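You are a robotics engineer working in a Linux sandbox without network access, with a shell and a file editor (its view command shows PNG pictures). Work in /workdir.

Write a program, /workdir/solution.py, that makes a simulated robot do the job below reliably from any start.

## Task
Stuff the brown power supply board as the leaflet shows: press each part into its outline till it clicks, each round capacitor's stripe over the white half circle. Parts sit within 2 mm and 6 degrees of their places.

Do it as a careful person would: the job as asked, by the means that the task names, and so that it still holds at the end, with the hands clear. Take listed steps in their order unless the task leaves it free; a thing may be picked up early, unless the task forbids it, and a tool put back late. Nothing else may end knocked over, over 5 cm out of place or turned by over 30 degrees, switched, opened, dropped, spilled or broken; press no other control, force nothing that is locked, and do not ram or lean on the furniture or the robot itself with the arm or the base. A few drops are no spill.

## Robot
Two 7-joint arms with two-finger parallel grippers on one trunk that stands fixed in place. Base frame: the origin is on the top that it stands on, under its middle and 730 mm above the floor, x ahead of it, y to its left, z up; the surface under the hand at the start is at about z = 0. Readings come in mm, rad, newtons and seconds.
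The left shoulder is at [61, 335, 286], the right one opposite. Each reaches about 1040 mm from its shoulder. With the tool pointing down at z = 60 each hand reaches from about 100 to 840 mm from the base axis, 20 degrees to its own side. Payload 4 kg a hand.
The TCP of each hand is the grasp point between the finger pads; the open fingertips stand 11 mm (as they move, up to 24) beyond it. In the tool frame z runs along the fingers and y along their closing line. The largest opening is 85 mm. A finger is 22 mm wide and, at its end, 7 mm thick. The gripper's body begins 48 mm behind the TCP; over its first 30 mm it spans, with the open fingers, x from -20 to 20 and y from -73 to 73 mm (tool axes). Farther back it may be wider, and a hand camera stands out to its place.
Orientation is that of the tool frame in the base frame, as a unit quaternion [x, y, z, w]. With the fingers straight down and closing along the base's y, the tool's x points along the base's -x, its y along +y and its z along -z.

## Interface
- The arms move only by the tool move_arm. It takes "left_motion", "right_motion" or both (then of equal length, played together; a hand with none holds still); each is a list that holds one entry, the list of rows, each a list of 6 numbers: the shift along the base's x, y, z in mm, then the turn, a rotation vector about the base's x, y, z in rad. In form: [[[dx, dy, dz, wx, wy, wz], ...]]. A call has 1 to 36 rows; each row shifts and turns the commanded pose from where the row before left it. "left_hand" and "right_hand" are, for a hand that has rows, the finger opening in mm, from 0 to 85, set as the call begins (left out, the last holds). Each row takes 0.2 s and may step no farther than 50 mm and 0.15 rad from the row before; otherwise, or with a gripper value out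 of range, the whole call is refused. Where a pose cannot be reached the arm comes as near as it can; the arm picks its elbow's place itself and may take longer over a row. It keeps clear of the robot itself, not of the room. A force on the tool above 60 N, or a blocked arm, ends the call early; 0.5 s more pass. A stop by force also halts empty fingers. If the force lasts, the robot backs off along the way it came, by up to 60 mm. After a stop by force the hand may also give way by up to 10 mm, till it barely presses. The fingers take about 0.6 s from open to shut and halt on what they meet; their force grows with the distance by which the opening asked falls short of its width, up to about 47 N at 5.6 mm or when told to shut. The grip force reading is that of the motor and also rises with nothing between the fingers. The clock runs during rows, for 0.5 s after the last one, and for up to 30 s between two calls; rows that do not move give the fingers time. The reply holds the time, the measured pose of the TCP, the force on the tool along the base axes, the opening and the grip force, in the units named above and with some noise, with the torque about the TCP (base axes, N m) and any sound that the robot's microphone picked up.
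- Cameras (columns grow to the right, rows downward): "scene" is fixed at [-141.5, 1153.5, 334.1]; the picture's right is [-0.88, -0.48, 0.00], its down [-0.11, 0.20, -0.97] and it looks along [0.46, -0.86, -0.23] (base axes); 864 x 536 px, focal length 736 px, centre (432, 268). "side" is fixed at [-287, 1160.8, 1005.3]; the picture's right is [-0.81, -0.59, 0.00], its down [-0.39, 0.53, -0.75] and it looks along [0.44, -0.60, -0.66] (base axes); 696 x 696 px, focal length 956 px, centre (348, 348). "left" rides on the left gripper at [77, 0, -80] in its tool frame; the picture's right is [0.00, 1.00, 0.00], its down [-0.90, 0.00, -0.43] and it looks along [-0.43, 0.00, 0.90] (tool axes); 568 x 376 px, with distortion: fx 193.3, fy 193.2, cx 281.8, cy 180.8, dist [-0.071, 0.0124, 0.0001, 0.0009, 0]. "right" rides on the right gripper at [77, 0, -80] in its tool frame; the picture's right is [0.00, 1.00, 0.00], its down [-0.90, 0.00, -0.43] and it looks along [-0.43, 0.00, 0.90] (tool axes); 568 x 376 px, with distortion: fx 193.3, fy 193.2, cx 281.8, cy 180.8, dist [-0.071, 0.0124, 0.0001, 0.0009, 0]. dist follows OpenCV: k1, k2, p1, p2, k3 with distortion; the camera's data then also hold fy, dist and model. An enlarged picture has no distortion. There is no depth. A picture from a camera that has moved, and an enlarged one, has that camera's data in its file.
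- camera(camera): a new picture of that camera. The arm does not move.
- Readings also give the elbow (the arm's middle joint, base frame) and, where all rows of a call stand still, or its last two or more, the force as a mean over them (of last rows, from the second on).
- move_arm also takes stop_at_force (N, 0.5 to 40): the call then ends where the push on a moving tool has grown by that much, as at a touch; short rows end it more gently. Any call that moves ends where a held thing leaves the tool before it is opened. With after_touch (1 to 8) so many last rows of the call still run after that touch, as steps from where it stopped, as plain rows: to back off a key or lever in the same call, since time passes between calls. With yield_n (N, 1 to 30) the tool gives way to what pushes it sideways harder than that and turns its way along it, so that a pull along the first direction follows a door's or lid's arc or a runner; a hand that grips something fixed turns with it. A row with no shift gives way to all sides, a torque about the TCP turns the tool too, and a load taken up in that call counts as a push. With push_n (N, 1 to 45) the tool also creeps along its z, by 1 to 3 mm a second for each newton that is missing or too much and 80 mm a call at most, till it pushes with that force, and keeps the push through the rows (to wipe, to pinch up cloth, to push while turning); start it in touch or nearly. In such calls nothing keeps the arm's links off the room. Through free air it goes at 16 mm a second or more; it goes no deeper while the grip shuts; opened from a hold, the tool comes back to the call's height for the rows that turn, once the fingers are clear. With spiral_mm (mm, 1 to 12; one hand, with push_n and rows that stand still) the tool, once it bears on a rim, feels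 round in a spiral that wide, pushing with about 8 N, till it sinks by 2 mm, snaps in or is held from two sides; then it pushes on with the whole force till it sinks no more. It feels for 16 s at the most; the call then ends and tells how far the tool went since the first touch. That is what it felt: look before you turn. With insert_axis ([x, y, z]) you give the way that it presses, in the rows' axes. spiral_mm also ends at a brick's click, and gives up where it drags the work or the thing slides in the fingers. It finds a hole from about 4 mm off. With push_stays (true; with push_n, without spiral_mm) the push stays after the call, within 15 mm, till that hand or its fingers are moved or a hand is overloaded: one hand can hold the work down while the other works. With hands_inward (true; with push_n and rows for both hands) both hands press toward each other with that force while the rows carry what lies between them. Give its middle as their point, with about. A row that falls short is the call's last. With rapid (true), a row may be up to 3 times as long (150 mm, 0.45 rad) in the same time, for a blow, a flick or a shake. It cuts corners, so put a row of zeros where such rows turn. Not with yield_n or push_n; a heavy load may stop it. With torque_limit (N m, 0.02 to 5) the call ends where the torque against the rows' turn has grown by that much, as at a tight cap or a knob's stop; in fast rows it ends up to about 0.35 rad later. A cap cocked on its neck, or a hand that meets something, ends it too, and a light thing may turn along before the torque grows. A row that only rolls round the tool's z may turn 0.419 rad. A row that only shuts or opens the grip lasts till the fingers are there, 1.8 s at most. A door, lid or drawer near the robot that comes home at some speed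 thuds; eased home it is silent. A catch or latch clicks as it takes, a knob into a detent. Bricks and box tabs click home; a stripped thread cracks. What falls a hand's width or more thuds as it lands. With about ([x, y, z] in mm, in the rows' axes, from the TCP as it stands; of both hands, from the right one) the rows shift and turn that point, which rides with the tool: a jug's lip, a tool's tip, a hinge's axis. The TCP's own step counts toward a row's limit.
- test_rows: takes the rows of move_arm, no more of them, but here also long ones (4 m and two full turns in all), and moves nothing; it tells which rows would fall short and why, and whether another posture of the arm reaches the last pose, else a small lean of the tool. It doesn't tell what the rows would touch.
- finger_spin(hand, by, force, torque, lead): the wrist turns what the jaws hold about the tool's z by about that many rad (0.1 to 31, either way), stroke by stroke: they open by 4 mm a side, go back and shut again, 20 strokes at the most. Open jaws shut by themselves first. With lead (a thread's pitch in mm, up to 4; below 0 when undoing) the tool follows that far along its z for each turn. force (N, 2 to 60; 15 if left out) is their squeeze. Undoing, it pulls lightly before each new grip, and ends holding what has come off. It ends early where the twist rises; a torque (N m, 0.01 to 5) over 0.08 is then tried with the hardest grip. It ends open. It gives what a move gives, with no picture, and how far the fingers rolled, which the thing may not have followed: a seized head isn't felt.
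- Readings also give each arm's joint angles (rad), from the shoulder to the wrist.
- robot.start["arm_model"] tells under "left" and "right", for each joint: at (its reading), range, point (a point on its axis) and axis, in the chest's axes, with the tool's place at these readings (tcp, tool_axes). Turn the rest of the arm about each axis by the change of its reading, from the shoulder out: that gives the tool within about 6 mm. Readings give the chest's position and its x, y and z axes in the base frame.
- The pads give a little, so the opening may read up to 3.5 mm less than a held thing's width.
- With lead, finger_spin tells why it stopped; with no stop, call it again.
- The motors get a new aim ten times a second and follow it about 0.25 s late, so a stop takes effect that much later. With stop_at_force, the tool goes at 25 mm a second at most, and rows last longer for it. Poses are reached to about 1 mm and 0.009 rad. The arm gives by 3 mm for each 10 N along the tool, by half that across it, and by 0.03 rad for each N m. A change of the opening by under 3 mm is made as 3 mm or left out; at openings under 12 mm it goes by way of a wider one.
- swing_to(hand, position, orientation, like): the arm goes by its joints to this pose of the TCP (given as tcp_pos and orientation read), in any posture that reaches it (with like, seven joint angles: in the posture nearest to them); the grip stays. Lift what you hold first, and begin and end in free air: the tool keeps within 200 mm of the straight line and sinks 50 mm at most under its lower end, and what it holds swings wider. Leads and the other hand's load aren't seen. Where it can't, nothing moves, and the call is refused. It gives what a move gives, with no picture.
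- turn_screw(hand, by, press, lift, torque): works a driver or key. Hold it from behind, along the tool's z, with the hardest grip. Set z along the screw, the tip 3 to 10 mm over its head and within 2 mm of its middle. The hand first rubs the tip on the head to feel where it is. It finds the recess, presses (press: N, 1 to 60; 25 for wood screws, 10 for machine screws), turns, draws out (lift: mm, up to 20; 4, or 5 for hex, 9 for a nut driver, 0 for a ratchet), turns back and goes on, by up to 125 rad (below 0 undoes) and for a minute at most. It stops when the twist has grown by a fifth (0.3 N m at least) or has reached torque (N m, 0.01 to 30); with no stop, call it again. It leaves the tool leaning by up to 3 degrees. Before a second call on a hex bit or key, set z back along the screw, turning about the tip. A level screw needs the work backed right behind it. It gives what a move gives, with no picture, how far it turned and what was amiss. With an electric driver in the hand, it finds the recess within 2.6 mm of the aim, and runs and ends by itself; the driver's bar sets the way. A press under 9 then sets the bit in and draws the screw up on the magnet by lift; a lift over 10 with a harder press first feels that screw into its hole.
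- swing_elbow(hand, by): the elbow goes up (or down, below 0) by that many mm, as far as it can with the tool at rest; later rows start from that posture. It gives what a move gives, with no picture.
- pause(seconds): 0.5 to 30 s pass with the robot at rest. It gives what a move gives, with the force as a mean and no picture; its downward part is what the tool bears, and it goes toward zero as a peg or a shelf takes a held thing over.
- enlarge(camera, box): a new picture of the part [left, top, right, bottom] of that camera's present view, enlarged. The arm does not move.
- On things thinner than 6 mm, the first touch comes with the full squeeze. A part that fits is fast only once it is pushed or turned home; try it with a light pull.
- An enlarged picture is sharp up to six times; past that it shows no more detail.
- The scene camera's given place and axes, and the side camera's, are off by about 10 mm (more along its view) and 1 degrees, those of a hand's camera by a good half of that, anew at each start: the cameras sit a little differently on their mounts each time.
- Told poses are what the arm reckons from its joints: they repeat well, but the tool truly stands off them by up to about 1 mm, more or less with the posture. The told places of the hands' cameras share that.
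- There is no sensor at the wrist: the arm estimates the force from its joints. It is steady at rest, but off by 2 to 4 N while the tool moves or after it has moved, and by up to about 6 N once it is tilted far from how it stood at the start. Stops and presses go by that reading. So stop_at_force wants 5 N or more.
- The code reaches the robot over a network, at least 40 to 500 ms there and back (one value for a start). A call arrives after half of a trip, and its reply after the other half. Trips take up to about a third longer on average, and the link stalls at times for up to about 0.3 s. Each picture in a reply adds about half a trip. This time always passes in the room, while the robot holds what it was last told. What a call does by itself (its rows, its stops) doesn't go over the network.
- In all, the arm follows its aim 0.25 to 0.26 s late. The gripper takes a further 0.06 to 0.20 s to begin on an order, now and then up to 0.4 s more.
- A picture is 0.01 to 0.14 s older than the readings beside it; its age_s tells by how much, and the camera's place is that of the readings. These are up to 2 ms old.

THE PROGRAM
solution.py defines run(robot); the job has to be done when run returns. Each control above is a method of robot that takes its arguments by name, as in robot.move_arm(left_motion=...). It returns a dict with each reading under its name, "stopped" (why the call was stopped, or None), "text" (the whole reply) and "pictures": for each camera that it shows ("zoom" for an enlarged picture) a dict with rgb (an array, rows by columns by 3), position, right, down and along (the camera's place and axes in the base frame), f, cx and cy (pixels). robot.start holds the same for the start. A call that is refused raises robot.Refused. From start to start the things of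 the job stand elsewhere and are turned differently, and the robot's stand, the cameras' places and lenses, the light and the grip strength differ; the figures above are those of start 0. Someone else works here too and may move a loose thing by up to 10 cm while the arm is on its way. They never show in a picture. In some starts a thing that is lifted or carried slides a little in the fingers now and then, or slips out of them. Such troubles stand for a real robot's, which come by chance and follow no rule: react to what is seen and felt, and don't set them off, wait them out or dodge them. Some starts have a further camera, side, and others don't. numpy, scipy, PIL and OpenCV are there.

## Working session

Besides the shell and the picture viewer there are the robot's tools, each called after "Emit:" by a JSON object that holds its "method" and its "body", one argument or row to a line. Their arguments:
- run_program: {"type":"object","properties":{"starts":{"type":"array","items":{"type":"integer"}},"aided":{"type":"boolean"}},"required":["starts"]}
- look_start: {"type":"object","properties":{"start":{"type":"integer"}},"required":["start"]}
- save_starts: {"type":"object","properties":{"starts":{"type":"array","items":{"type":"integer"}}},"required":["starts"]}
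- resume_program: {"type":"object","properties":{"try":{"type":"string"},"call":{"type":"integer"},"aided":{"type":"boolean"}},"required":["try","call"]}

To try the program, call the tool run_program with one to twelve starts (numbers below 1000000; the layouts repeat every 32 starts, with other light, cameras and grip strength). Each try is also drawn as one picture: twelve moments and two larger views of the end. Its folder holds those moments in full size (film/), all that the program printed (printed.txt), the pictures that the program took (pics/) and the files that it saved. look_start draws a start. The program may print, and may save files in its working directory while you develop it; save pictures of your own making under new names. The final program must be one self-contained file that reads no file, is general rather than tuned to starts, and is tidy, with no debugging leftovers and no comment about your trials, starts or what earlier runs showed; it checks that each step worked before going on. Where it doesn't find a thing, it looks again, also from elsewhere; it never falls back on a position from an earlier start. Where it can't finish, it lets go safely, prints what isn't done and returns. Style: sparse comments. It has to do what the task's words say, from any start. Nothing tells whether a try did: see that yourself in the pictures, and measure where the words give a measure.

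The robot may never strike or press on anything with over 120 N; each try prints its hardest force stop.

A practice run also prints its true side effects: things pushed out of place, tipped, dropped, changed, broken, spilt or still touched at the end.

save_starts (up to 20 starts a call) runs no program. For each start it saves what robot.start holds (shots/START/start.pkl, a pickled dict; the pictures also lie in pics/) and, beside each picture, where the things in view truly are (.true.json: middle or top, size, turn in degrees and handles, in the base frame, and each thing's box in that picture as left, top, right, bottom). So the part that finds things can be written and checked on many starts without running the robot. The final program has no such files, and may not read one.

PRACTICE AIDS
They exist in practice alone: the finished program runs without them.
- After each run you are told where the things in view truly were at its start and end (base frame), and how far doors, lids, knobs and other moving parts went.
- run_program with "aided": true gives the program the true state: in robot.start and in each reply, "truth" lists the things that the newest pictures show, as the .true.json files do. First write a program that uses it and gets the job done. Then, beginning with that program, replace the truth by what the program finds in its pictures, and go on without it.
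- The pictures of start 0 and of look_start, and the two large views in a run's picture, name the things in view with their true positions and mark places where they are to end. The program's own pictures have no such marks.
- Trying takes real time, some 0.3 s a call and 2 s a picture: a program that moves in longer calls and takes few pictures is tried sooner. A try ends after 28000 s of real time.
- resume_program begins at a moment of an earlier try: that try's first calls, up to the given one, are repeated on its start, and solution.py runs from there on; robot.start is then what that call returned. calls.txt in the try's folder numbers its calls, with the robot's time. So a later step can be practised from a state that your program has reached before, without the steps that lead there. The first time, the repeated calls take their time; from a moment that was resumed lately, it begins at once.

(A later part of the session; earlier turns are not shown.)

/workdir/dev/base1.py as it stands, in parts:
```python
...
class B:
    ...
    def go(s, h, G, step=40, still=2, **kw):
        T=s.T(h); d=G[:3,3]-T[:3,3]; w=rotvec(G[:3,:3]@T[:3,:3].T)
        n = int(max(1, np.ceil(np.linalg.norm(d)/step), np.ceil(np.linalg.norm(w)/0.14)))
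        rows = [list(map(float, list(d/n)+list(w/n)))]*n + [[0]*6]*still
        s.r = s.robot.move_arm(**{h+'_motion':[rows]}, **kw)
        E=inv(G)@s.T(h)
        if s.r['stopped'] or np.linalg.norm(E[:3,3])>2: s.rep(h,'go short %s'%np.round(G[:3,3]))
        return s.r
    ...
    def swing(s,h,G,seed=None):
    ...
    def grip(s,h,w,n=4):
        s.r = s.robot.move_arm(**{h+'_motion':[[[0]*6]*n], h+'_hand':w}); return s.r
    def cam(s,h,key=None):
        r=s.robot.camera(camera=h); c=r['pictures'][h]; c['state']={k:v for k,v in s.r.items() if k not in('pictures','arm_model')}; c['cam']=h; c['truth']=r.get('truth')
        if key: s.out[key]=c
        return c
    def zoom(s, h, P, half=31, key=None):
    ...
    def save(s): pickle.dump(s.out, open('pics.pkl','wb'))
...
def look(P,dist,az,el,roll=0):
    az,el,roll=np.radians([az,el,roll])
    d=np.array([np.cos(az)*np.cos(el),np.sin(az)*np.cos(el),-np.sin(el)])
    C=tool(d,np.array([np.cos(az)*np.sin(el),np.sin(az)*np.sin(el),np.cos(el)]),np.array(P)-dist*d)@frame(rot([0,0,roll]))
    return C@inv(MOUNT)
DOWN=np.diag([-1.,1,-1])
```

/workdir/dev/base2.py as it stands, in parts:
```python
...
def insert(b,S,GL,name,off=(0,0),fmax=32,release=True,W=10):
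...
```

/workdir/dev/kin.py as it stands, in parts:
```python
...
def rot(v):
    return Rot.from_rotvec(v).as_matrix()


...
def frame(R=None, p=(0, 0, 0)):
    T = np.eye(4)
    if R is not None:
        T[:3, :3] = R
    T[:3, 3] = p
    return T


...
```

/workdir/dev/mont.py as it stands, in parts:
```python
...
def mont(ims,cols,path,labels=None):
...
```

```bash
cd /workdir; cat dev/mont.py dev/holes1.py; cat solution.py | tail -80
```

```text
import sys,cv2,numpy as np,pickle
def mont(ims,cols,path,labels=None):
    h=max(i.shape[0] for i in ims); w=max(i.shape[1] for i in ims)
    rows=(len(ims)+cols-1)//cols
    M=np.zeros((rows*h,cols*w,3),np.uint8)
    for k,i in enumerate(ims):
        y,x=k//cols*h,k%cols*w
        M[y:y+i.shape[0],x:x+i.shape[1]]=i if i.ndim==3 else i[...,None]
        if labels: cv2.putText(M,str(labels[k]),(x+4,y+14),0,0.45,(0,255,255),1,cv2.LINE_AA)
    cv2.imwrite(path,M)
if __name__=='__main__':
    o=pickle.load(open(sys.argv[1],'rb')); cols=int(sys.argv[2]); crop=int(sys.argv[3]) if len(sys.argv)>3 else 0
    sc=float(sys.argv[4]) if len(sys.argv)>4 else 1
    pat=sys.argv[5] if len(sys.argv)>5 else ''
    import re
    ks=[k for k in o if isinstance(o[k],dict) and 'rgb' in o[k] and re.search(pat,k)]
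    ims=[]
    for k in ks:
        i=o[k]['rgb'][:,:,::-1].copy()
        if crop: c=i.shape[1]//2; i=i[:,c-crop:c+crop]
        if o[k].get('cam','left') in('left','right'): i=cv2.rotate(i,cv2.ROTATE_180)
        if sc!=1: i=cv2.resize(i,None,fx=sc,fy=sc,interpolation=cv2.INTER_AREA)
        ims.append(i)
    mont(ims,cols,'/workdir/tmp/a.png',ks)
import sys; sys.path.insert(0,'dev')
import pickle, cv2, numpy as np
from kin import *
from scipy.optimize import least_squares
np.set_printoptions(suppress=True,linewidth=160)
o=pickle.load(open('runs/006_start0/pics.pkl','rb'))
def camT(c): return frame(Rot.from_matrix(np.stack([c['right'],c['down'],c['along']],1)).as_matrix(),c['position'])
def toolT(c,h): s=c['state']; return frame(Rot.from_quat(s[h+'_orientation']).as_matrix(),s[h+'_tcp_pos'])
_a=np.radians(25.5)
MOUNT=tool([-np.sin(_a),0,np.cos(_a)],np.array([-np.cos(_a),0,-np.sin(_a)]),[77,0,-80])
for k in list(o)[::5]:
    for kk in (k,k[:-1]+'3'):
        c=o[kk]; T=camT(c)@inv(MOUNT); print(kk,(T[:3,3]-toolT(c,c['cam'])[:3,3]).round(2),end=' ')
    print()
def proj(c,C,P):
    P=apply(inv(C),P); return np.stack([c['f']*P[...,0]/P[...,2]+c['cx'],c['f']*P[...,1]/P[...,2]+c['cy']],-1)
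def detect(c,C,z,s=5):
    x0,x1,y0,y1=200,460,120,480
    X,Y=np.meshgrid(np.arange(x0,x1,1/s),np.arange(y0,y1,1/s),indexing='ij')
    uv=proj(c,C,np.stack([X,Y,np.full_like(X,z)],-1)).astype('f4')
    im=cv2.remap(c['rgb'],uv[...,0],uv[...,1],cv2.INTER_CUBIC).astype('f4')
    g=im[...,2]
    n=int(2.0*s); yy,xx=np.mgrid[-n:n+1,-n:n+1]/s; r=np.hypot(xx,yy)
    t=np.where(r<1.15,0.,1.).astype('f4'); t=cv2.GaussianBlur(t,(0,0),1.2)
    m=(r<1.75).astype('f4')
    R=cv2.matchTemplate(g,t,cv2.TM_CCOEFF_NORMED,mask=m); R[~np.isfinite(R)]=0
    R[cv2.erode((im.sum(2)>0).astype('u1'),np.ones((25,25)))[n:-n,n:-n]==0]=0
    pk=np.argwhere((R==cv2.dilate(R,np.ones((11,11))))&(R>0.75)&(R<1.01))
    out=[]
    for i,j in pk:
        if min(i,j)<1 or i>=R.shape[0]-1 or j>=R.shape[1]-1: continue
        if g[i:i+2*n+1,j:j+2*n+1][(r>1.3)&(r<1.7)].mean()<g[i+n,j+n]+40: continue
        di=0.5*(R[i-1,j]-R[i+1,j])/(R[i-1,j]-2*R[i,j]+R[i+1,j]); dj=0.5*(R[i,j-1]-R[i,j+1])/(R[i,j-1]-2*R[i,j]+R[i,j+1])
        out.append([x0+(i+di+n)/s,y0+(j+dj+n)/s,z,R[i,j]])
    return np.array(out)
det={k:detect(c,camT(c),22) for k,c in o.items() if not k.endswith('w')}
print({k:len(v) for k,v in det.items()})
# initial map
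allp=np.vstack([det['left 0 %d'%j] for j in range(4)])
H=[]
for p in allp:
    if all(np.hypot(*(p[:2]-q))>1.5 for q in H): H.append(p[:2])
H=np.array(H)
# add the hidden ones from left 1
def align(d,H):
    best=max(((np.linalg.norm(d[:,None,:2]+t-H[None],axis=2).min(1)<1.8).sum(),tuple(t)) for t in (H[None]-d[:,None,:2]).reshape(-1,2) if np.hypot(*t)<14)
    t=np.array(best[1]); A=np.vstack([np.eye(2),t])
    for _ in range(4):
        q=np.c_[d[:,:2],np.ones(len(d))]@A; D=np.linalg.norm(q[:,None]-H[None],axis=2); i=D.argmin(1); m=D.min(1)<1.8
        A=np.linalg.lstsq(np.c_[d[m,:2],np.ones(m.sum())],H[i[m]],rcond=None)[0]
    return q,i,m
for k in ['left 1 3','left 1 2','left 2 2','left 2 3']:
    q,i,m=align(det[k],H); H=np.vstack([H,q[~m]])
obs=[]
for k,d in det.items():
    q,i,m=align(d,H); c=o[k]; obs.append((k,i[m],proj(c,camT(c),d[m,:3])))
cnt=np.bincount(np.concatenate([i for _,i,_ in obs]),minlength=len(H)); print(len(H),cnt)
def delta(v): return frame(rot(np.array(v[3:])/100),v[:3])
for mode in ('free',):
    poses=sorted(set(k[:-2] for k in det))
    def res(x):
        E={'left':delta(x[:6]),'right':delta(x[6:12])}; P=np.c_[x[15:15+2*len(H)].reshape(-1,2),np.zeros(len(H))]
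        P[:,2]=x[12]+x[13]*(P[:,0]-330)/100+x[14]*(P[:,1]-300)/100
        off=x[15+2*len(H):].reshape(-1,6); r=[]
        for k,i,uv in obs:
            c=o[k]; h=c['cam']; T=camT(c)@inv(MOUNT)
            if mode=='tool': T[:3,3]=toolT(c,h)[:3,3]
            f=off[poses.index(k[:-2])]; T[:3,3]+=f[:3]; T[:3,:3]=rot(f[3:]/100)@T[:3,:3]
            r.append((proj(c,T@E[h]@MOUNT,P[i])-uv).ravel()/0.2)
        r.append((off/([0.7]*3+[0.1]*3 if mode=='free' else [0.7]*3+[0.001]*3)).ravel())
        return np.concatenate(r)
    x=np.r_[np.zeros(12),22,0,0,H.ravel(),np.zeros(6*len(poses))]
    s=least_squares(res,x,loss='soft_l1'); x=s.x
    print(mode,'rms px',0.2*np.sqrt(np.mean(res(x)**2)),'L',x[:6].round(2),'R',x[6:12].round(2),'z',x[12:15].round(3))
    print(x[15+2*len(H):].reshape(-1,6).round(2))
P=x[15:15+2*len(H)].reshape(-1,2)[cnt>3]
print(len(P)); np.save('tmp/holes.npy',P)
print(P[np.lexsort((P[:,0],-P[:,1].round(-1)))].round(2))
P=P[(P[:,0]<450)]
d=np.linalg.norm(P[:,None]-P[None],axis=2)
sc=1.481; print('scale')
P=(P-[315.4,317])/sc
a=np.polyfit(P[abs(P[:,0]-59)<.5,1],P[abs(P[:,0]-59)<.5,0],1)[0]; P=P@np.array([[1,a],[-a,1]])
print(P[np.lexsort((P[:,0],-P[:,1].round(-1)))].round(2).tolist())
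Hfull=x[15:15+2*len(H)].reshape(-1,2); keep=Hfull[:,0]<450
Hb=((Hfull-[315.4,317])/sc)@np.array([[1,a],[-a,1]])
def res(x):
    E={'left':delta(x[:6]),'right':delta(x[6:12])}; Bd=delta(x[12:18]); P=apply(Bd,np.c_[Hb,np.zeros(len(Hb))])
    off=x[18:].reshape(-1,6); r=[]
    for k,i,uv in obs:
        c=o[k]; h=c['cam']; T=camT(c)@inv(MOUNT); T[:3,3]=toolT(c,h)[:3,3]
        f=off[poses.index(k[:-2])]; T[:3,3]+=f[:3]; T[:3,:3]=rot(f[3:]/100)@T[:3,:3]
        r.append((proj(c,T@E[h]@MOUNT,P[i])-uv)[keep[i]].ravel()/0.2)
    r.append((off/([0.3]*3+[0.05]*3)).ravel())
    return np.concatenate(r)
s=least_squares(res,np.r_[np.zeros(12),330,300,22,0,0,0,np.zeros(6*len(poses))],loss='soft_l1'); x=s.x
print('rms',0.2*np.sqrt(np.mean(res(x)**2)),0.2*np.median(abs(res(x))),x[:18].round(2)); print(x[18:].reshape(-1,6).round(2))
pickle.dump(dict(left=delta(x[:6])@MOUNT,right=delta(x[6:12])@MOUNT,board=delta(x[12:18])),open('tmp/cal0.pkl','wb'))
c=o['left 0 w']; T=camT(c)@inv(MOUNT); T[:3,3]=toolT(c,'left')[:3,3]; C=T@delta(x[:6])@MOUNT
s_=4; X,Y=np.meshgrid(np.arange(120,-120,-1/s_),np.arange(160,-160,-1/s_),indexing='ij')
acc=np.zeros(X.shape+(3,)); n=np.zeros(X.shape+(1,))
for k in ['left 0 w']+['left %d %d'%(i,j) for i in(0,) for j in range(4)]:
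    c=o[k]; T=camT(c)@inv(MOUNT); T[:3,3]=toolT(c,'left')[:3,3]; C=T@delta(x[:6])@MOUNT
    uv=proj(c,C,apply(delta(x[12:18]),np.stack([X,Y,0*X],-1))).astype('f4')
    im=cv2.remap(c['rgb'],uv[...,0],uv[...,1],cv2.INTER_CUBIC); m=cv2.erode((im.sum(2)>0).astype('u1'),np.ones((9,9)))[...,None]*(0.01 if k.endswith('w') else 1); acc+=im*m; n+=m
im=(acc/np.maximum(n,1e-6))[...,::-1].astype('u1').copy()
for g in range(-160,161,20):
    cv2.line(im,(int((160-g)*s_),0),(int((160-g)*s_),12),(0,0,255)); cv2.putText(im,str(g),(int((160-g)*s_),24),0,.4,(0,0,255))
    cv2.line(im,(0,int((120-g)*s_)),(12,int((120-g)*s_)),(0,0,255)); cv2.putText(im,str(g),(14,int((120-g)*s_)),0,.4,(0,0,255))
cv2.imwrite('tmp/a.png',im)
        c=r['pictures']['zoom']; c['state']={k:v for k,v in s.r.items() if k not in('pictures','arm_model')}; c['cam']=h; c['truth']=r.get('truth'); c['keys']=list(r)
        if key: s.out[key]=c
        return c
    def save(s): pickle.dump(s.out, open('pics.pkl','wb'))
_a=np.radians(25.5)
MOUNT=tool([-np.sin(_a),0,np.cos(_a)],np.array([-np.cos(_a),0,-np.sin(_a)]),[77,0,-80])
def look(P,dist,az,el,roll=0):
    az,el,roll=np.radians([az,el,roll])
    d=np.array([np.cos(az)*np.cos(el),np.sin(az)*np.cos(el),-np.sin(el)])
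    C=tool(d,np.array([np.cos(az)*np.sin(el),np.sin(az)*np.sin(el),np.cos(el)]),np.array(P)-dist*d)@frame(rot([0,0,roll]))
    return C@inv(MOUNT)
DOWN=np.diag([-1.,1,-1])
BOARD=frame(rot([0,0,0.0003]),[320.83,309.64,30.38])@frame(rot([0,0,-np.pi/2]))
def tip(w): return 11+np.sqrt(57.5**2-(37-(85.4-w)/2)**2)-44
def lying(c,yaw,H):
    a=np.radians(yaw); x=np.array([np.cos(a),np.sin(a),0]); y=np.array([0,0,1.]); z=np.cross(x,y)
    return frame(np.stack([x,y,z],1),np.array(c)-z*(H/2-5))
def shift(x=0,y=0,z=0): return frame(None,[x,y,z])
def up(T,z): return shift(z=z)@T
def handover(b,P,W,Tk,Hb,name,hold=5.,depth=1.,HP=(330,-40,100),deep=None):
    GR=tool([0,-1,0],np.array([1.,0,0]),[0,-Tk/2+depth+tip(W),hold-11])
    if GR[2,0]>0: GR=GR@frame(rot([0,0,np.pi]))
    G=P@GR
    b.grip('right',W+12,1)
    b.go('right',up(b.T('right'),30));b.swing('right',up(G,80)) or b.go('right',up(G,80))
    b.go('right',up(G,15)); b.go('right',G,step=8); b.rep('right','at')
    b.grip('right',0); b.rep('right','gripped')
    b.go('right',up(G,80))
    a=np.radians(50); zR=np.array([0,np.sin(a),-np.cos(a)]); Z=np.array([0,np.cos(a),np.sin(a)])
    PH=frame(np.stack([np.cross(-zR,Z),-zR,Z],1),HP)
    b.go('right',up(PH@GR,30))
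    b.go('right',PH@GR)
    GL=tool([0,0,-1],np.array([0,-1.,0]),[0,0,(deep or hold+1)+tip(Tk)])
    b.grip('left',Tk+8,1)
    b.go('left',up(PH@shift(z=50)@GL,40),step=30);b.go('left',PH@shift(z=50)@GL)
    b.go('left',PH@shift(z=20)@GL)
    b.zoom('right',HP,45,name+' R0'); b.zoom('left',HP,45,name+' L0')
    b.go('left',PH@GL,step=5); b.rep('left','in')
    b.grip('left',0); b.rep('left','closed'); b.rep('right')
    b.grip('right',W+14); b.rep('left','released')
    b.zoom('right',HP,45,name+' R2'); b.zoom('left',HP,45,name+' L2')
    b.go('right',PH@shift(y=60)@GR)
    return GL

def insert(b,S,GL,name,off=(0,0),fmax=32,release=True,W=10):
    G=S@shift(*off)@GL
    b.go('left',up(G,9),step=10); b.go('left',up(G,7))
    b.zoom('left',S[:3,3],45,name+' above')
    for i in range(22):
        b.rel('left',[0,0,-1],still=2); r=b.r
        print(name,off,i,(inv(S)@b.T('left')@inv(GL))[:3,3].round(1),r['left_contact_force'],r['left_grip_width'],b.extra())
        if b.r['left_contact_force'][2]>fmax or 'click' in r['text']: break
    b.zoom('left',S[:3,3],45,name+' in')
    return 'click' in r['text']
def over(b,S,GL):
    T=b.T('left'); b.go('left',up(T,50)); G=S@GL
    b.go('left',up(G,100),step=30); b.go('left',up(G,20),step=20)
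def leave(b,S,name,w):
    for i in range(4):
        b.rel('left',[0,0,3],still=2); b.rep('left','pull')
        if b.r['left_contact_force'][2]<-2.5: break
    b.grip('left',w); b.rel('left',[0,0,30],still=3)
    c=b.zoom('left',S[:3,3],45,name+' after'); print([t for t in c['truth'] if np.linalg.norm(t['centre']-S[:3,3])<30], S[:3,3])
    b.rel('left',[0,0,80],n=2)
def run(robot):
    b=B(robot); t00=time.time(); print('START',t00)
    log=[]
    def go(h,G,step=45):
        q0=b.q(h); T0=b.T(h); t0=b.r['time']; t=time.time()
        b.go(h,G,step=step,still=0)
        log.append((h,q0,T0,G,b.q(h),b.T(h),b.r['time']-t0,time.time()-t,b.extra()))
    def Y(a,pitch=0): return rot([0,0,np.radians(a)])@rot([0,np.radians(pitch),0])@DOWN
    go('right',frame(DOWN,[330,-330,280]))
    b.swing('left',frame(DOWN,[350,330,250]),seed=np.array([0,0.3,0,1.8,0,1,-1.57]))
    for p,a in [((330,-20,200),0),((330,420,200),90),((200,650,200),60),((400,620,200),-60),((300,300,200),-170),((280,100,200),-90),((330,330,200),0),((250,330,130),0),((330,330,200),0),((330,600,280),0)]:
        go('left',frame(Y(a),p))
    b.swing('right',frame(DOWN,[350,-330,250]),seed=np.array([0,0.3,0,1.8,0,1,1.57]))
    for p,a,pi in [((330,-60,200),90,0),((330,-60,120),90,-50),((300,100,150),0,0),((150,100,150),120,0),((400,100,150),-120,0),((330,-60,150),0,0),((330,-60,120),90,-50),((330,-330,250),0,0)]:
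        go('right',frame(Y(a,pi),p))
    b.out['log']=log; b.save(); print('END',time.time())
```

View /workdir/start0/pics/000_side.png

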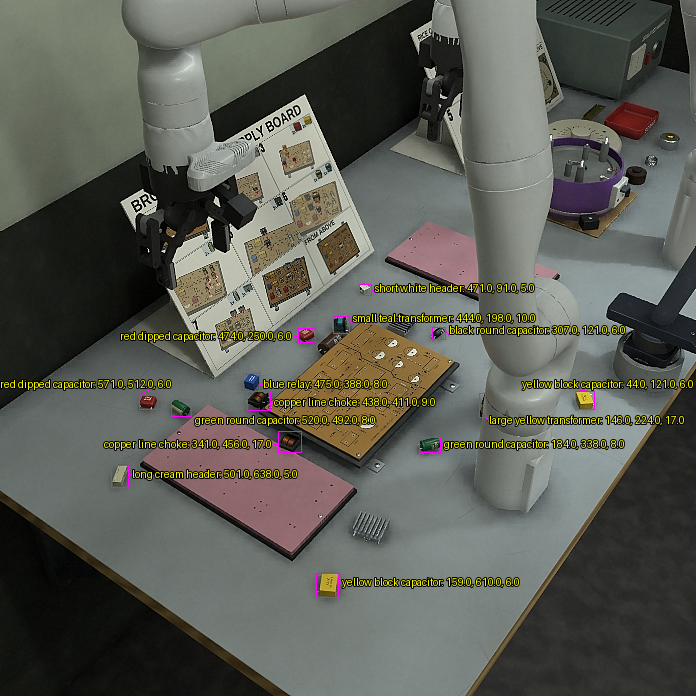

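```bash
cd /workdir; ls pics start0/pics shots/0/pics runs/005_start0 runs/005_start0/pics | head -80; python3 -c "
import pickle,json
o=pickle.load(open('runs/005_start0/pics.pkl','rb')); print(list(o))
s=pickle.load(open('shots/0/start.pkl','rb')); print(s['arm_model']); print(s['text'])
"; cat shots/0/pics/000_left.true.json | head -c 1500; nproc; free -m
```

```text
pics:

runs/005_start0:
calls.txt
film
film.png
pics
pics.pkl
printed.txt
solution.py

runs/005_start0/pics:
000_left.json
000_left.png
000_right.json
000_right.png
000_scene.json
000_scene.png
000_side.json
000_side.png
007_zoom.json
007_zoom.png
012_zoom.json
012_zoom.png
017_zoom.json
017_zoom.png
022_zoom.json
022_zoom.png
027_zoom.json
027_zoom.png
032_zoom.json
032_zoom.png
037_zoom.json
037_zoom.png
042_zoom.json
042_zoom.png
047_zoom.json
047_zoom.png
053_zoom.json
053_zoom.png
058_zoom.json
058_zoom.png
063_zoom.json
063_zoom.png
068_zoom.json
068_zoom.png
073_zoom.json
073_zoom.png
078_zoom.json
078_zoom.png
083_zoom.json
083_zoom.png
088_zoom.json
088_zoom.png
093_zoom.json
093_zoom.png
098_zoom.json
098_zoom.png
102_zoom.json
102_zoom.png

shots/0/pics:
000_left.json
000_left.png
000_left.true.json
000_right.json
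000_right.png
000_right.true.json
000_scene.json
000_scene.png
000_scene.true.json
000_side.json
000_side.png
000_side.true.json

start0/pics:
000_left.json
000_left.png
000_right.json
000_right.png
['00 short white header', '01 long cream header', '02 blue relay', '04 yellow block capacitor', '05 red dipped capacitor', '06 red dipped capacitor', '08 black round capacitor', '09 green round capacitor', '10 green round capacitor', '11 green round capacitor', '12 copper line choke', '13 copper line choke', '14 small teal transformer', '15 large yellow transformer', '16 hs1', '17 hs2', '18 brown', '19 pad', '20 pad2', '21 pad3']
{'left': {'at': [0.11886, 0.26232, 0.8231, 1.51809, -0.19303, 1.44443, -2.43037], 'range': [[-3.05433, 3.05433], [-2.19911, 2.19911], [-3.05433, 3.05433], [0.03491, 2.53073], [-3.05433, 3.05433], [-2.04204, 2.04204], [-3.05433, 3.05433]], 'point': [[60.0, 330.0, -128.3], [60.6, 335.3, 0.0], [115.6, 335.2, 203.2], [173.7, 323.9, 405.2], [334.4, 454.0, 377.9], [414.1, 522.5, 364.6], [414.3, 522.4, 197.1]], 'axis': [[0.0, 0.0, -1.0], [0.1186, 0.9929, 0.0], [0.2576, -0.0308, 0.9658], [-0.6225, 0.7592, 0.1902], [0.7516, 0.6476, -0.1253], [-0.6528, 0.7576, -0.0002], [0.0007, 0.0004, -1.0]], 'slides': [False, False, False, False, False, False, False], 'tcp': [414.4, 522.5, 55.1], 'tool_axes': [[-1.0, 0.0, -0.0007], [0.0, 1.0, 0.0004], [0.0007, 0.0004, -1.0]]}, 'right': {'at': [0.83025, 0.36687, 0.0288, 1.38998, -0.01047, 1.38405, 2.34014], 'range': [[-3.05433, 3.05433], [-2.19911, 2.19911], [-3.05433, 3.05433], [0.03491, 2.53073], [-3.05433, 3.05433], [-2.04204, 2.04204], [-3.05433, 3.05433]], 'point': [[60.0, -330.0, -128.3], [64.0, -333.6, 0.0], [119.6, -282.2, 196.4], [165.9, -222.1, 392.7], [303.8, -70.6, 354.2], [376.1, 4.3, 334.6], [376.1, 4.6, 167.2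]], 'axis': [[0.0, 0.0, 1.0], [-0.7381, 0.6747, 0.0], [-0.242, -0.2647, -0.9335], [-0.7196, 0.6943, -0.0103], [-0.6838, -0.7059, 0.1847], [-0.7183, 0.6958, 0.0], [-0.0007, -0.0007, 1.0]], 'slides': [False, False, False, False, False, False, False], 'tcp': [376.3, 4.7, 25.1], 'tool_axes': [[-1.0, 0.0002, -0.0007], [0.0002, 1.0, 0.0007], [0.0007, 0.0007, -1.0]]}}
time: 0.0
left_tcp_pos: [414.4, 522.3, 341.0]
left_orientation: [0.0, 1.0, 0.0, 0.0]
left_contact_force: [0.0, 0.0, 0.0]
left_moment: [0.0, 0.0, 0.0]
left_grip_width: 85.2
left_gripper_force: 0.0
left_joint angles: [0.119, 0.262, 0.824, 1.518, -0.194, 1.445, -2.429]
left_elbow: [174.0, 323.9, 691.2]
right_tcp_pos: [376.5, 4.7, 311.0]
right_orientation: [0.0, 1.0, 0.0, 0.0]
right_contact_force: [0.0, 0.0, 0.0]
right_moment: [0.0, 0.0, 0.0]
right_grip_width: 85.2
right_gripper_force: 0.1
right_joint angles: [0.831, 0.367, 0.03, 1.389, -0.01, 1.384, 2.34]
right_elbow: [166.2, -222.0, 679.0]
chest position: [0.1, 0.2, 285.8]
chest axes: [[1.0, 0.0, 0.0], [0.0, 1.0, 0.0], [0.0, 0.0, 1.0]]
{"time_s": 0.0, "things": [{"name": "short white header", "centre": [471.0, 91.0, 5.0], "size": [14.0, 10.0, 16.0], "yaw": 161.0, "tilt": 90, "foot_top_z": [0.0, 10.0], "box": [94, 153, 102, 161]}, {"name": "long cream header", "centre": [501.0, 638.0, 5.0], "size": [30.0, 10.0, 16.0], "yaw": -60.0, "tilt": 90, "foot_top_z": [0.0, 10.0], "box": [324, 160, 339, 173]}, {"name": "blue relay", "centre": [475.0, 388.0, 8.0], "size": [19.0, 16.0, 20.0], "yaw": -77.0, "tilt": 90, "foot_top_z": [0.0, 16.0], "box": [214, 151, 226, 163]}, {"name": "yellow block capacitor", "centre": [44.0, 121.0, 6.0], "size": [26.0, 12.0, 24.0], "yaw": 131.0, "tilt": 90, "foot_top_z": [0.0, 12.0]}, {"name": "yellow block capacitor", "centre": [159.0, 610.0, 6.0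], "size": [26.0, 12.0, 24.0], "yaw": -60.0, "tilt": 90, "foot_top_z": [0.0, 12.0], "box": [327, -22, 336, -16]}, {"name": "red dipped capacitor", "centre": [571.0, 512.0, 6.0], "size": [23.0, 12.0, 24.0], "yaw": 27.0, "tilt": 90, "foot_top_z": [0.0, 12.0], "box": [272, 189, 284, 200]}, {"name": "red dipped capacitor", "centre": [474.0, 250.0, 6.0], "size": [23.0, 12.0, 24.0], "yaw": 77.0, "tilt": 90, "foot_top_z": [0.0, 12.0], "box": [155, 153, 167, 163]}, {"name": "black round capacitor", "centre": [658.0, -79.0, 6.0], "size": [12.0, 12.0, 24.0], "yaw": 160.0, "tilt": 90, "foot_top_z": [0.0, 13.0]}, {"name": "black round capacitor", "centre": [307.0, 121.0, 6.0], "size": [12.0, 12.0, 24.0], "yaw": 84.0, "tilt": 90, "foot_top_z": [0.0, 13.0], "2
               total        used        free      shared  buff/cache   available
Mem:            3987         290        3752          13         135        3696
Swap:              0           0           0
```

```bash
cd /workdir; python3 dev/mont.py runs/005_start0/pics.pkl 5 188 1.0; cp tmp/a.png tmp/b.png; tail -30 runs/005_start0/solution.py
```

```text
        d = np.array(P)-cam['position']
        x = d@cam['right']/(d@cam['along']); y = d@cam['down']/(d@cam['along'])
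        k = cam.get('dist',[0,0]); r2=x*x+y*y; sc=1+k[0]*r2+k[1]*r2*r2
        u = cam['f']*x*sc+cam['cx']; v = cam['f']*y*sc+cam['cy']
        hw=half*W/H
        u=min(max(u,hw),W-hw); v=min(max(v,half),H-half)
        r=s.robot.enlarge(camera=h, box=[int(u-hw),int(v-half),int(u+hw),int(v+half)])
        c=r['pictures']['zoom']; c['state']={k:v for k,v in s.r.items() if k not in('pictures','arm_model')}; c['cam']=h
        if key: s.out[key]=c
        return c
    def save(s): pickle.dump(s.out, open('pics.pkl','wb'))
def run(robot):
    b=B(robot)
    T=[(t['name'],t['centre']) for t in robot.start['truth']]
    T+=[('hs1',[360,110,8]),('hs2',[185,520,8]),('brown',[432,245,11]),('pad',[330,540,12]),('pad2',[400,540,12]),('pad3',[260,540,12])]
    b.go('right',[376,-250,320],D)
    for i,(n,c) in enumerate(T):
        if c[0]<140 or c[1]<50: continue
        c=np.array(c,float)
        R=rv(0,15,0)*D
        cam=c+[-25,0,160]
        p=cam-R.apply([77,0,-80])
        if c[0]>460: p[0]-=40
        b.go('left',[*b.pose('left')[0][:2],120],R)
        b.go('left',[p[0],p[1],120],R)
        b.go('left',p,R)
        t=time.time()
        b.zoom('left',c,key='%02d %s'%(i,n))
        print(n, b.r['time'], b.r['left_joint angles'], time.time()-t)
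    b.save()
```

View /workdir/tmp/b.png

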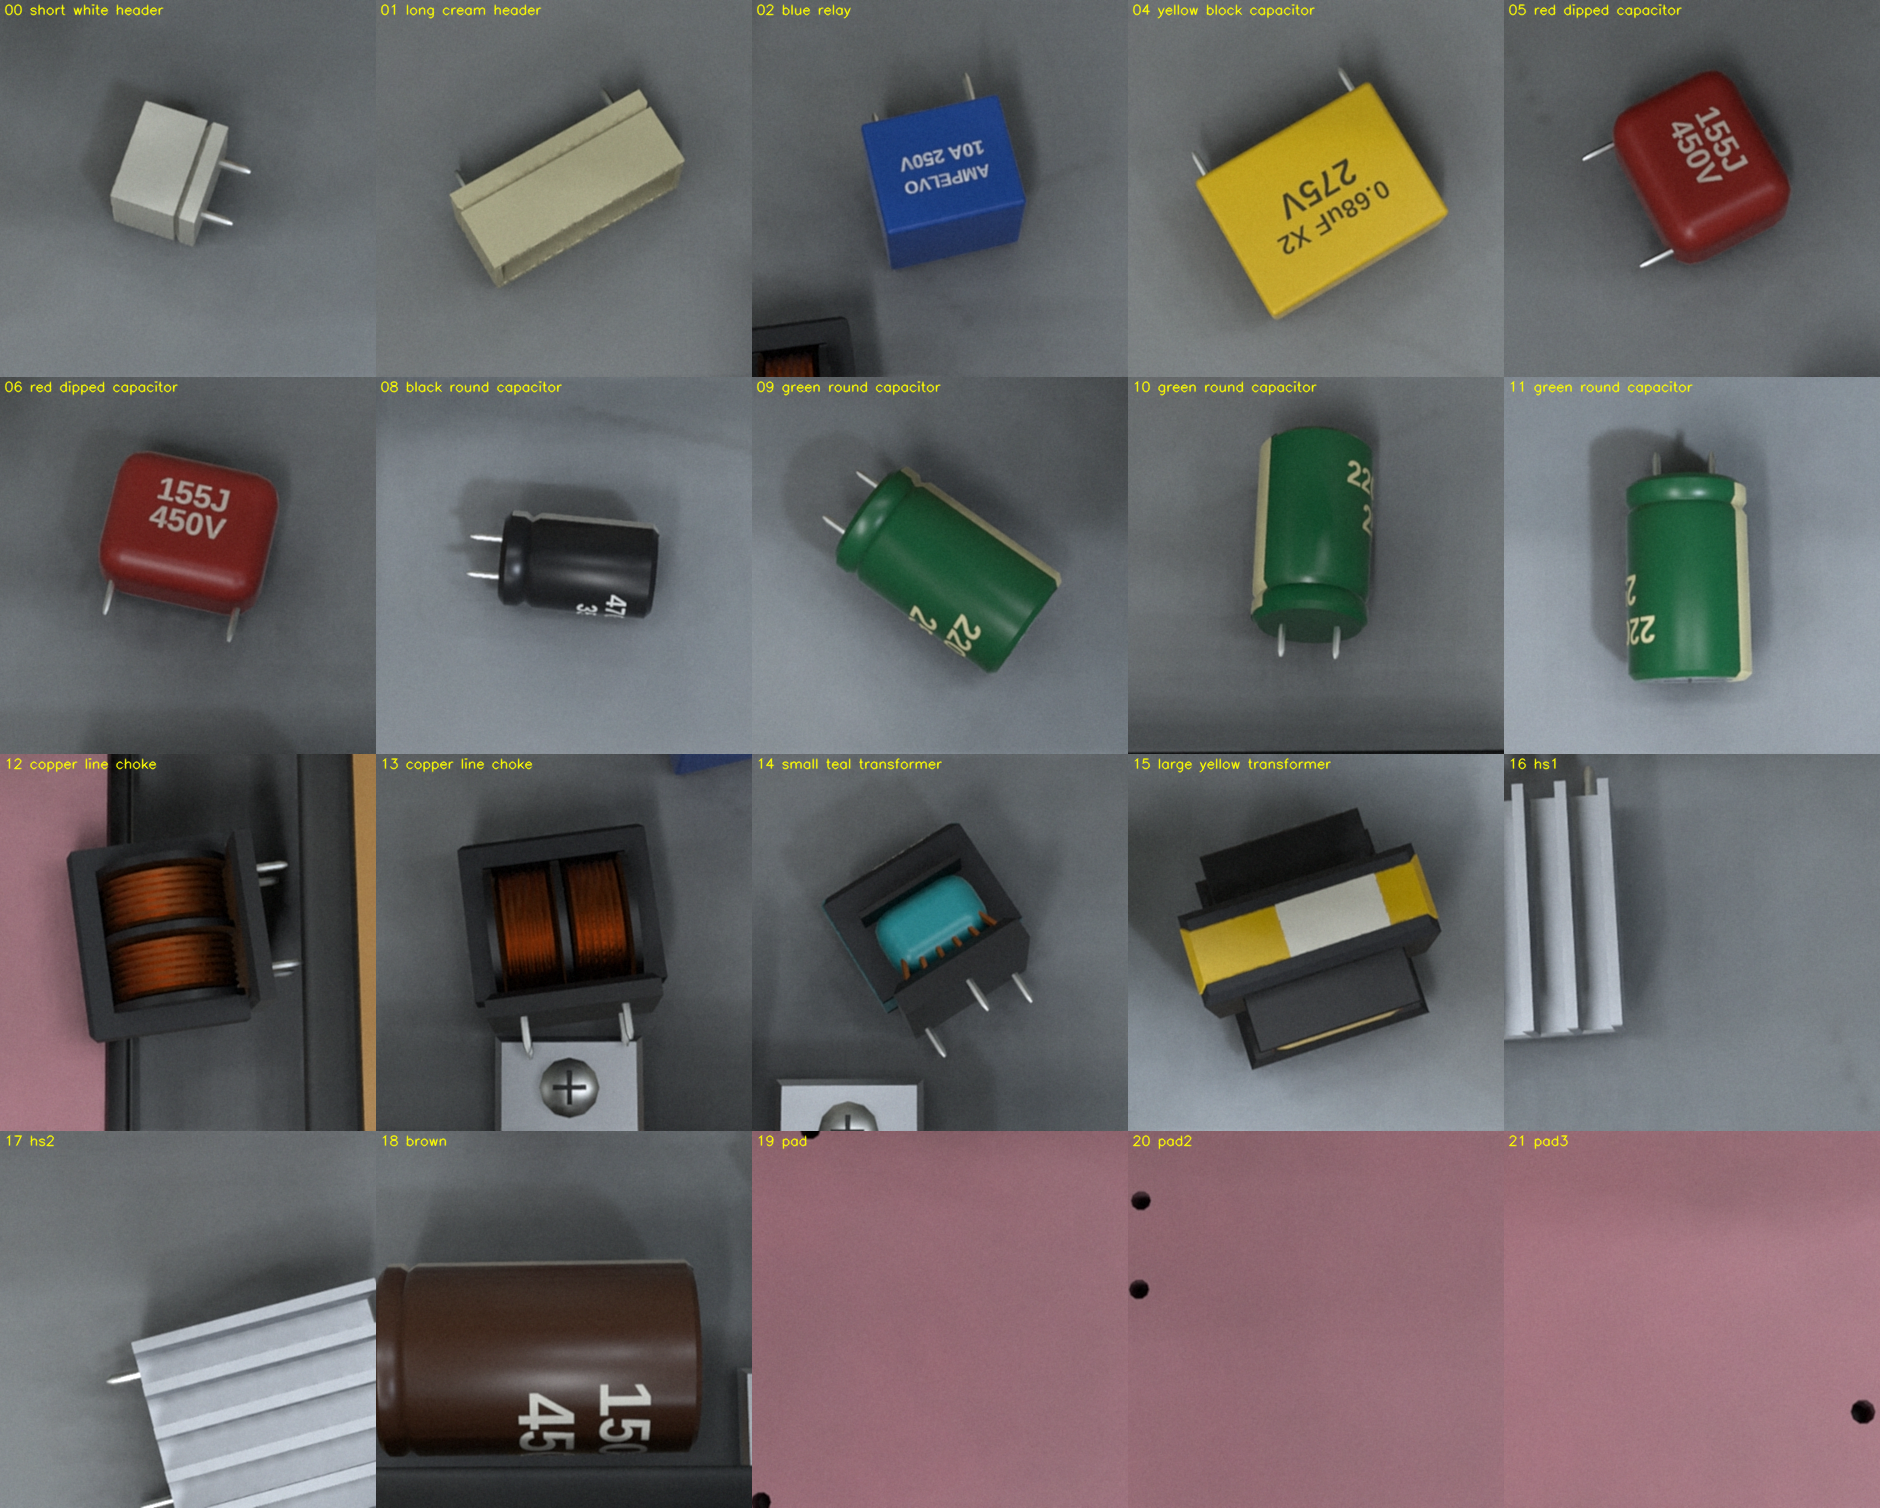

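```bash
cd /workdir; python3 - <<'E'
import sys; sys.path.insert(0,'dev')
import pickle,cv2,numpy as np
from mont import mont
ims=[];lab=[]
for s in range(12):
    st=pickle.load(open(f'shots/{s}/start.pkl','rb'))
    im=st['pictures']['scene']['rgb'][:,:,::-1]
    ims.append(cv2.resize(im,None,fx=.72,fy=.72,interpolation=cv2.INTER_AREA)); lab.append(s)
    print(s,st['left_tcp_pos'],st['right_tcp_pos'],st['chest position'],st['arm_model']['left']['point'][0],np.round(st['pictures']['scene']['position']))
mont(ims,3,'tmp/a.png',lab)
E
```

```text
0 [414.4, 522.3, 341.0] [376.5, 4.7, 311.0] [0.1, 0.2, 285.8] [60.0, 330.0, -128.3] [-142. 1154.  334.]
1 [430.6, 615.9, 255.6] [452.5, 82.1, 283.5] [0.0, -0.1, 286.0] [60.0, 330.0, -128.3] [ -84. 1085.  496.]
2 [515.3, 288.2, 280.0] [436.0, -146.0, 324.8] [-0.0, -0.2, 285.8] [60.0, 330.0, -128.3] [  86. -753.  389.]
3 [470.5, 537.0, 308.2] [373.7, 43.5, 275.8] [-0.1, 0.1, 285.8] [60.0, 330.0, -128.3] [ 481. 1121.  442.]
4 [456.9, 473.5, 254.2] [371.7, 59.6, 340.3] [-0.0, 0.1, 285.7] [60.0, 330.0, -128.3] [ 494. -674.  338.]
5 [444.6, 494.7, 309.9] [375.8, 17.7, 342.0] [-0.0, 0.1, 285.9] [60.0, 330.0, -128.3] [ 506. 1235.  462.]
6 [484.9, 575.5, 271.7] [376.0, -6.4, 308.3] [0.1, 0.0, 285.7] [60.0, 330.0, -128.3] [  374. -1128.   448.]
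7 [68.0, 805.3, 285.0] [375.6, 22.5, 271.7] [0.1, -0.1, 285.8] [60.0, 330.0, -128.3] [ 226. -578.  538.]
8 [480.8, 563.6, 263.4] [374.5, 36.4, 265.1] [-0.0, -0.0, 285.8] [60.0, 330.0, -128.3] [  -2. 1097.  574.]
9 [406.0, 458.0, 285.4] [376.0, 18.3, 353.2] [-0.1, -0.0, 285.8] [60.0, 330.0, -128.3] [  -0. 1135.  438.]
10 [447.0, 561.3, 342.0] [372.2, 55.6, 342.7] [-0.0, 0.2, 285.9] [60.0, 330.0, -128.3] [ 114. 1111.  356.]
11 [446.3, 594.2, 250.1] [376.2, 10.7, 322.4] [0.1, 0.0, 285.9] [60.0, 330.0, -128.3] [-315. 1441.  579.]
```

View /workdir/tmp/a.png

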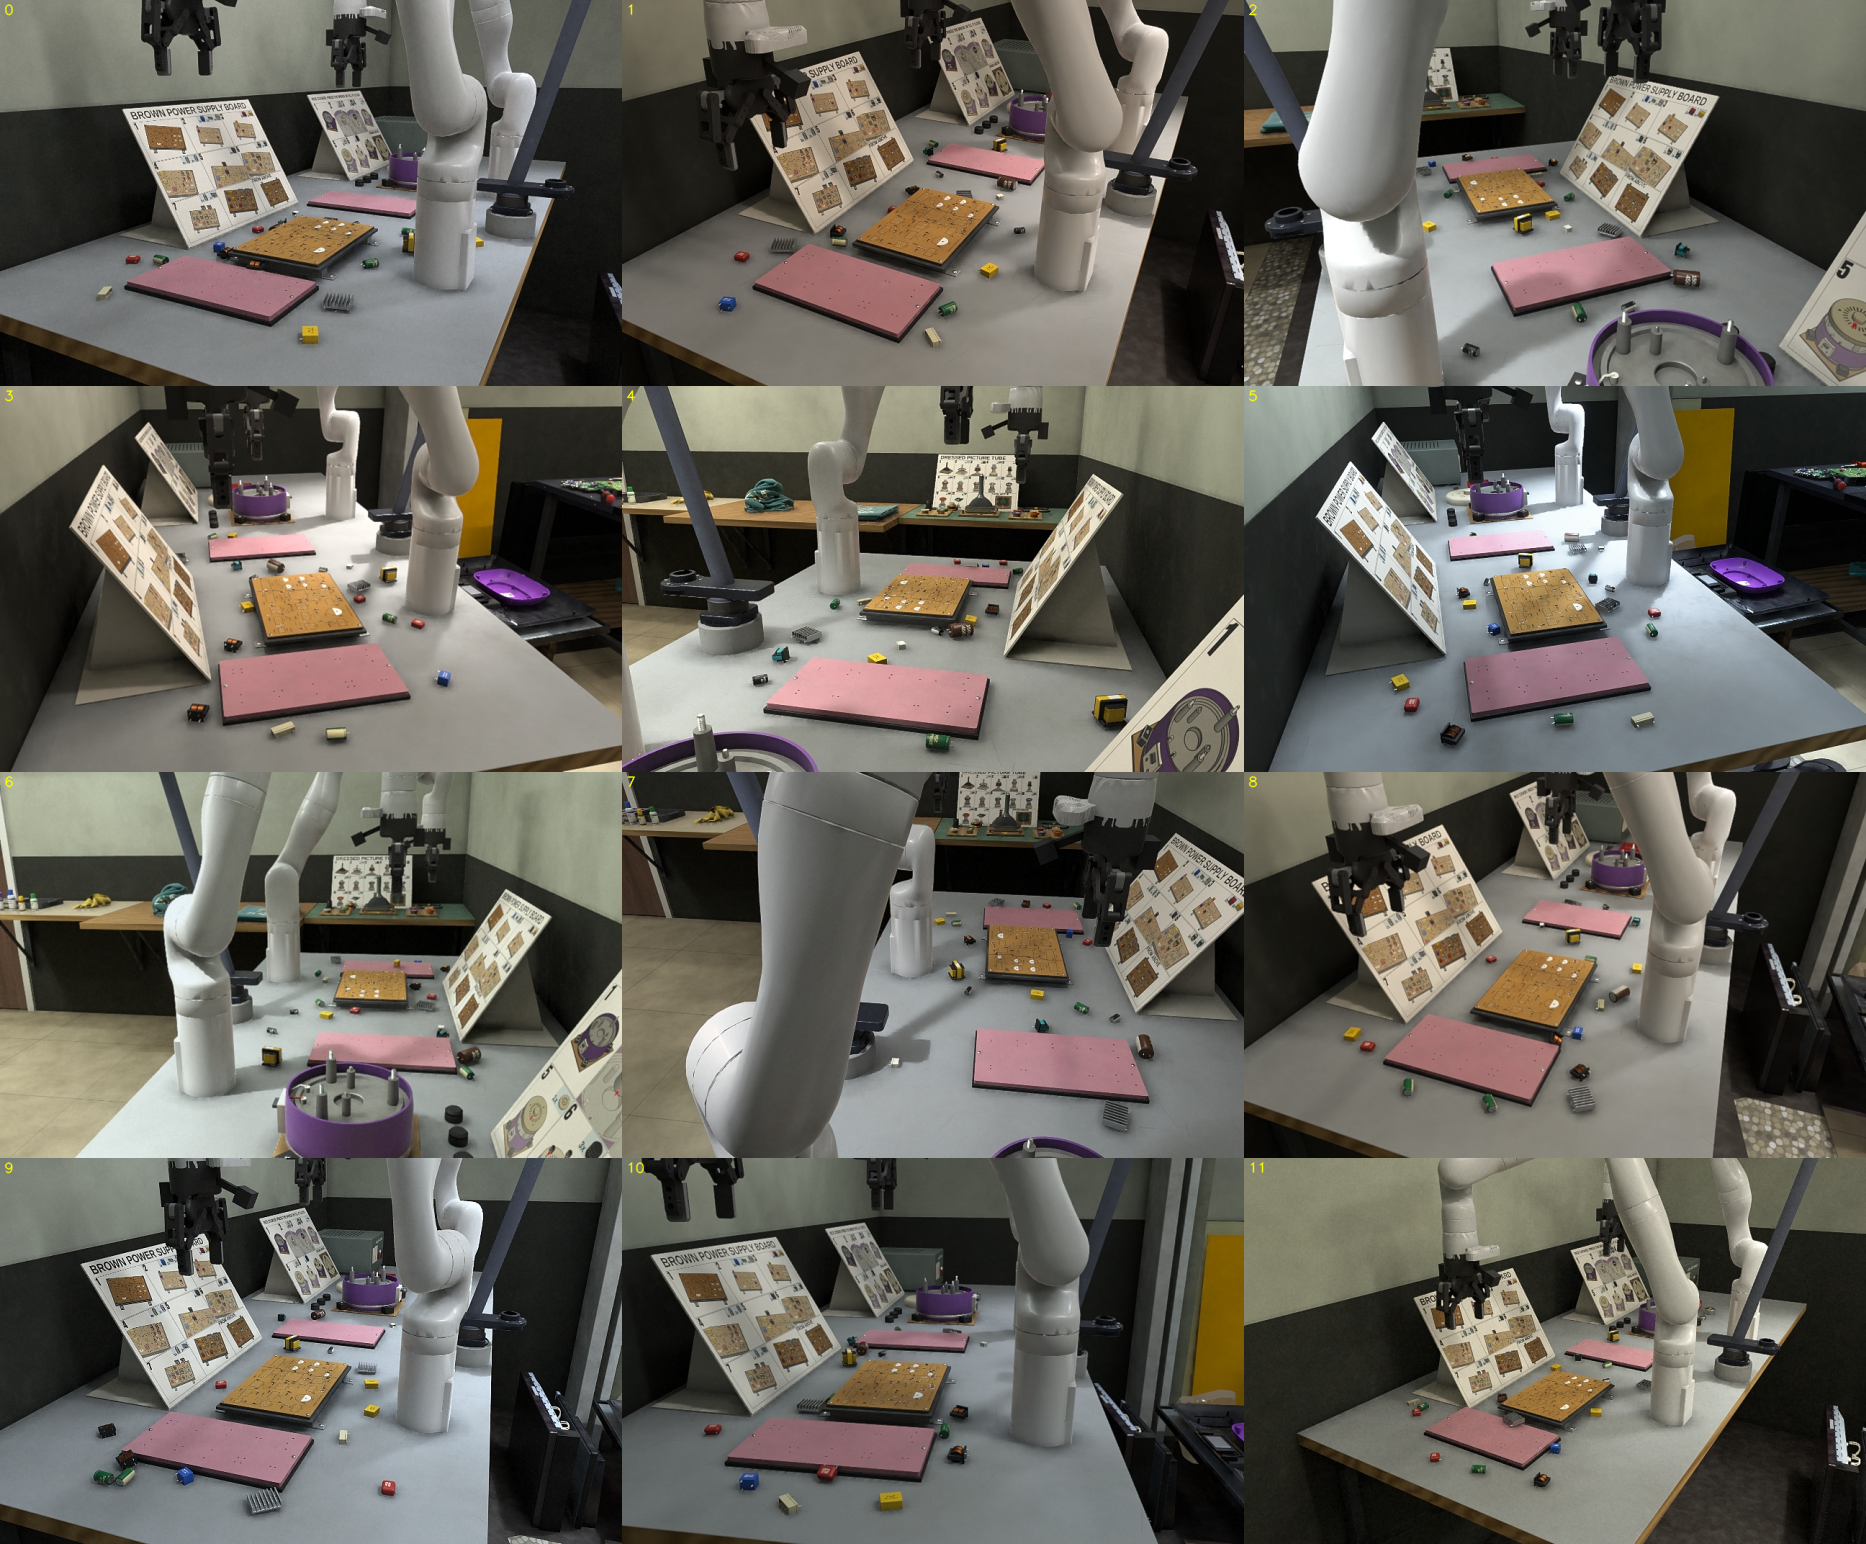

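```bash
cd /workdir; cat dev/kin.py dev/base1.py dev/base2.py > solution.py; cat >> solution.py <<'E'
def run(robot):
    b=B(robot)
    def Y(a,pitch=0): return rot([0,0,np.radians(a)])@rot([0,np.radians(pitch),0])@DOWN
    b.swing('right',frame(DOWN,[330,-150,150]),seed=np.array([0,0.3,0,1.8,0,1,1.57]))
    b.swing('left',frame(DOWN,[350,330,250]),seed=np.array([0,0.3,0,1.8,0,1,-1.57]))
    b.swing('left',look([330,-150,220],420,-90,5,180)) or b.swing('left',look([330,-150,220],420,-90,5,0))
    for a in (0,90):
        b.go('right',frame(Y(a),[330,-150,150]))
        for w in (85,35,0):
            b.grip('right',w,5)
            b.zoom('left',[330,-150,205],50,'g %d %d'%(a,w))
        b.zoom('left',[330,-150,260],95,'G %d'%a)
        b.cam('left','W %d'%a)
    b.grip('right',85,1)
    b.go('right',frame(Y(0),[330,-400,250]))
    b.swing('left',frame(DOWN,[350,330,250]),seed=np.array([0,0.3,0,1.8,0,1,-1.57]))
    for k,(P,d,az,el) in enumerate([([0,0,60],420,200,50),([0,0,60],420,170,50),([560,310,120],420,0,55),([560,310,120],420,35,50),([560,310,120],420,-40,50)]):
        if b.swing('left',look(P,d,az,el)):
            b.cam('left','w%d'%k); b.zoom('left',P,100,'z%d'%k)
    b.save()
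E
```

```text
(no output)
```

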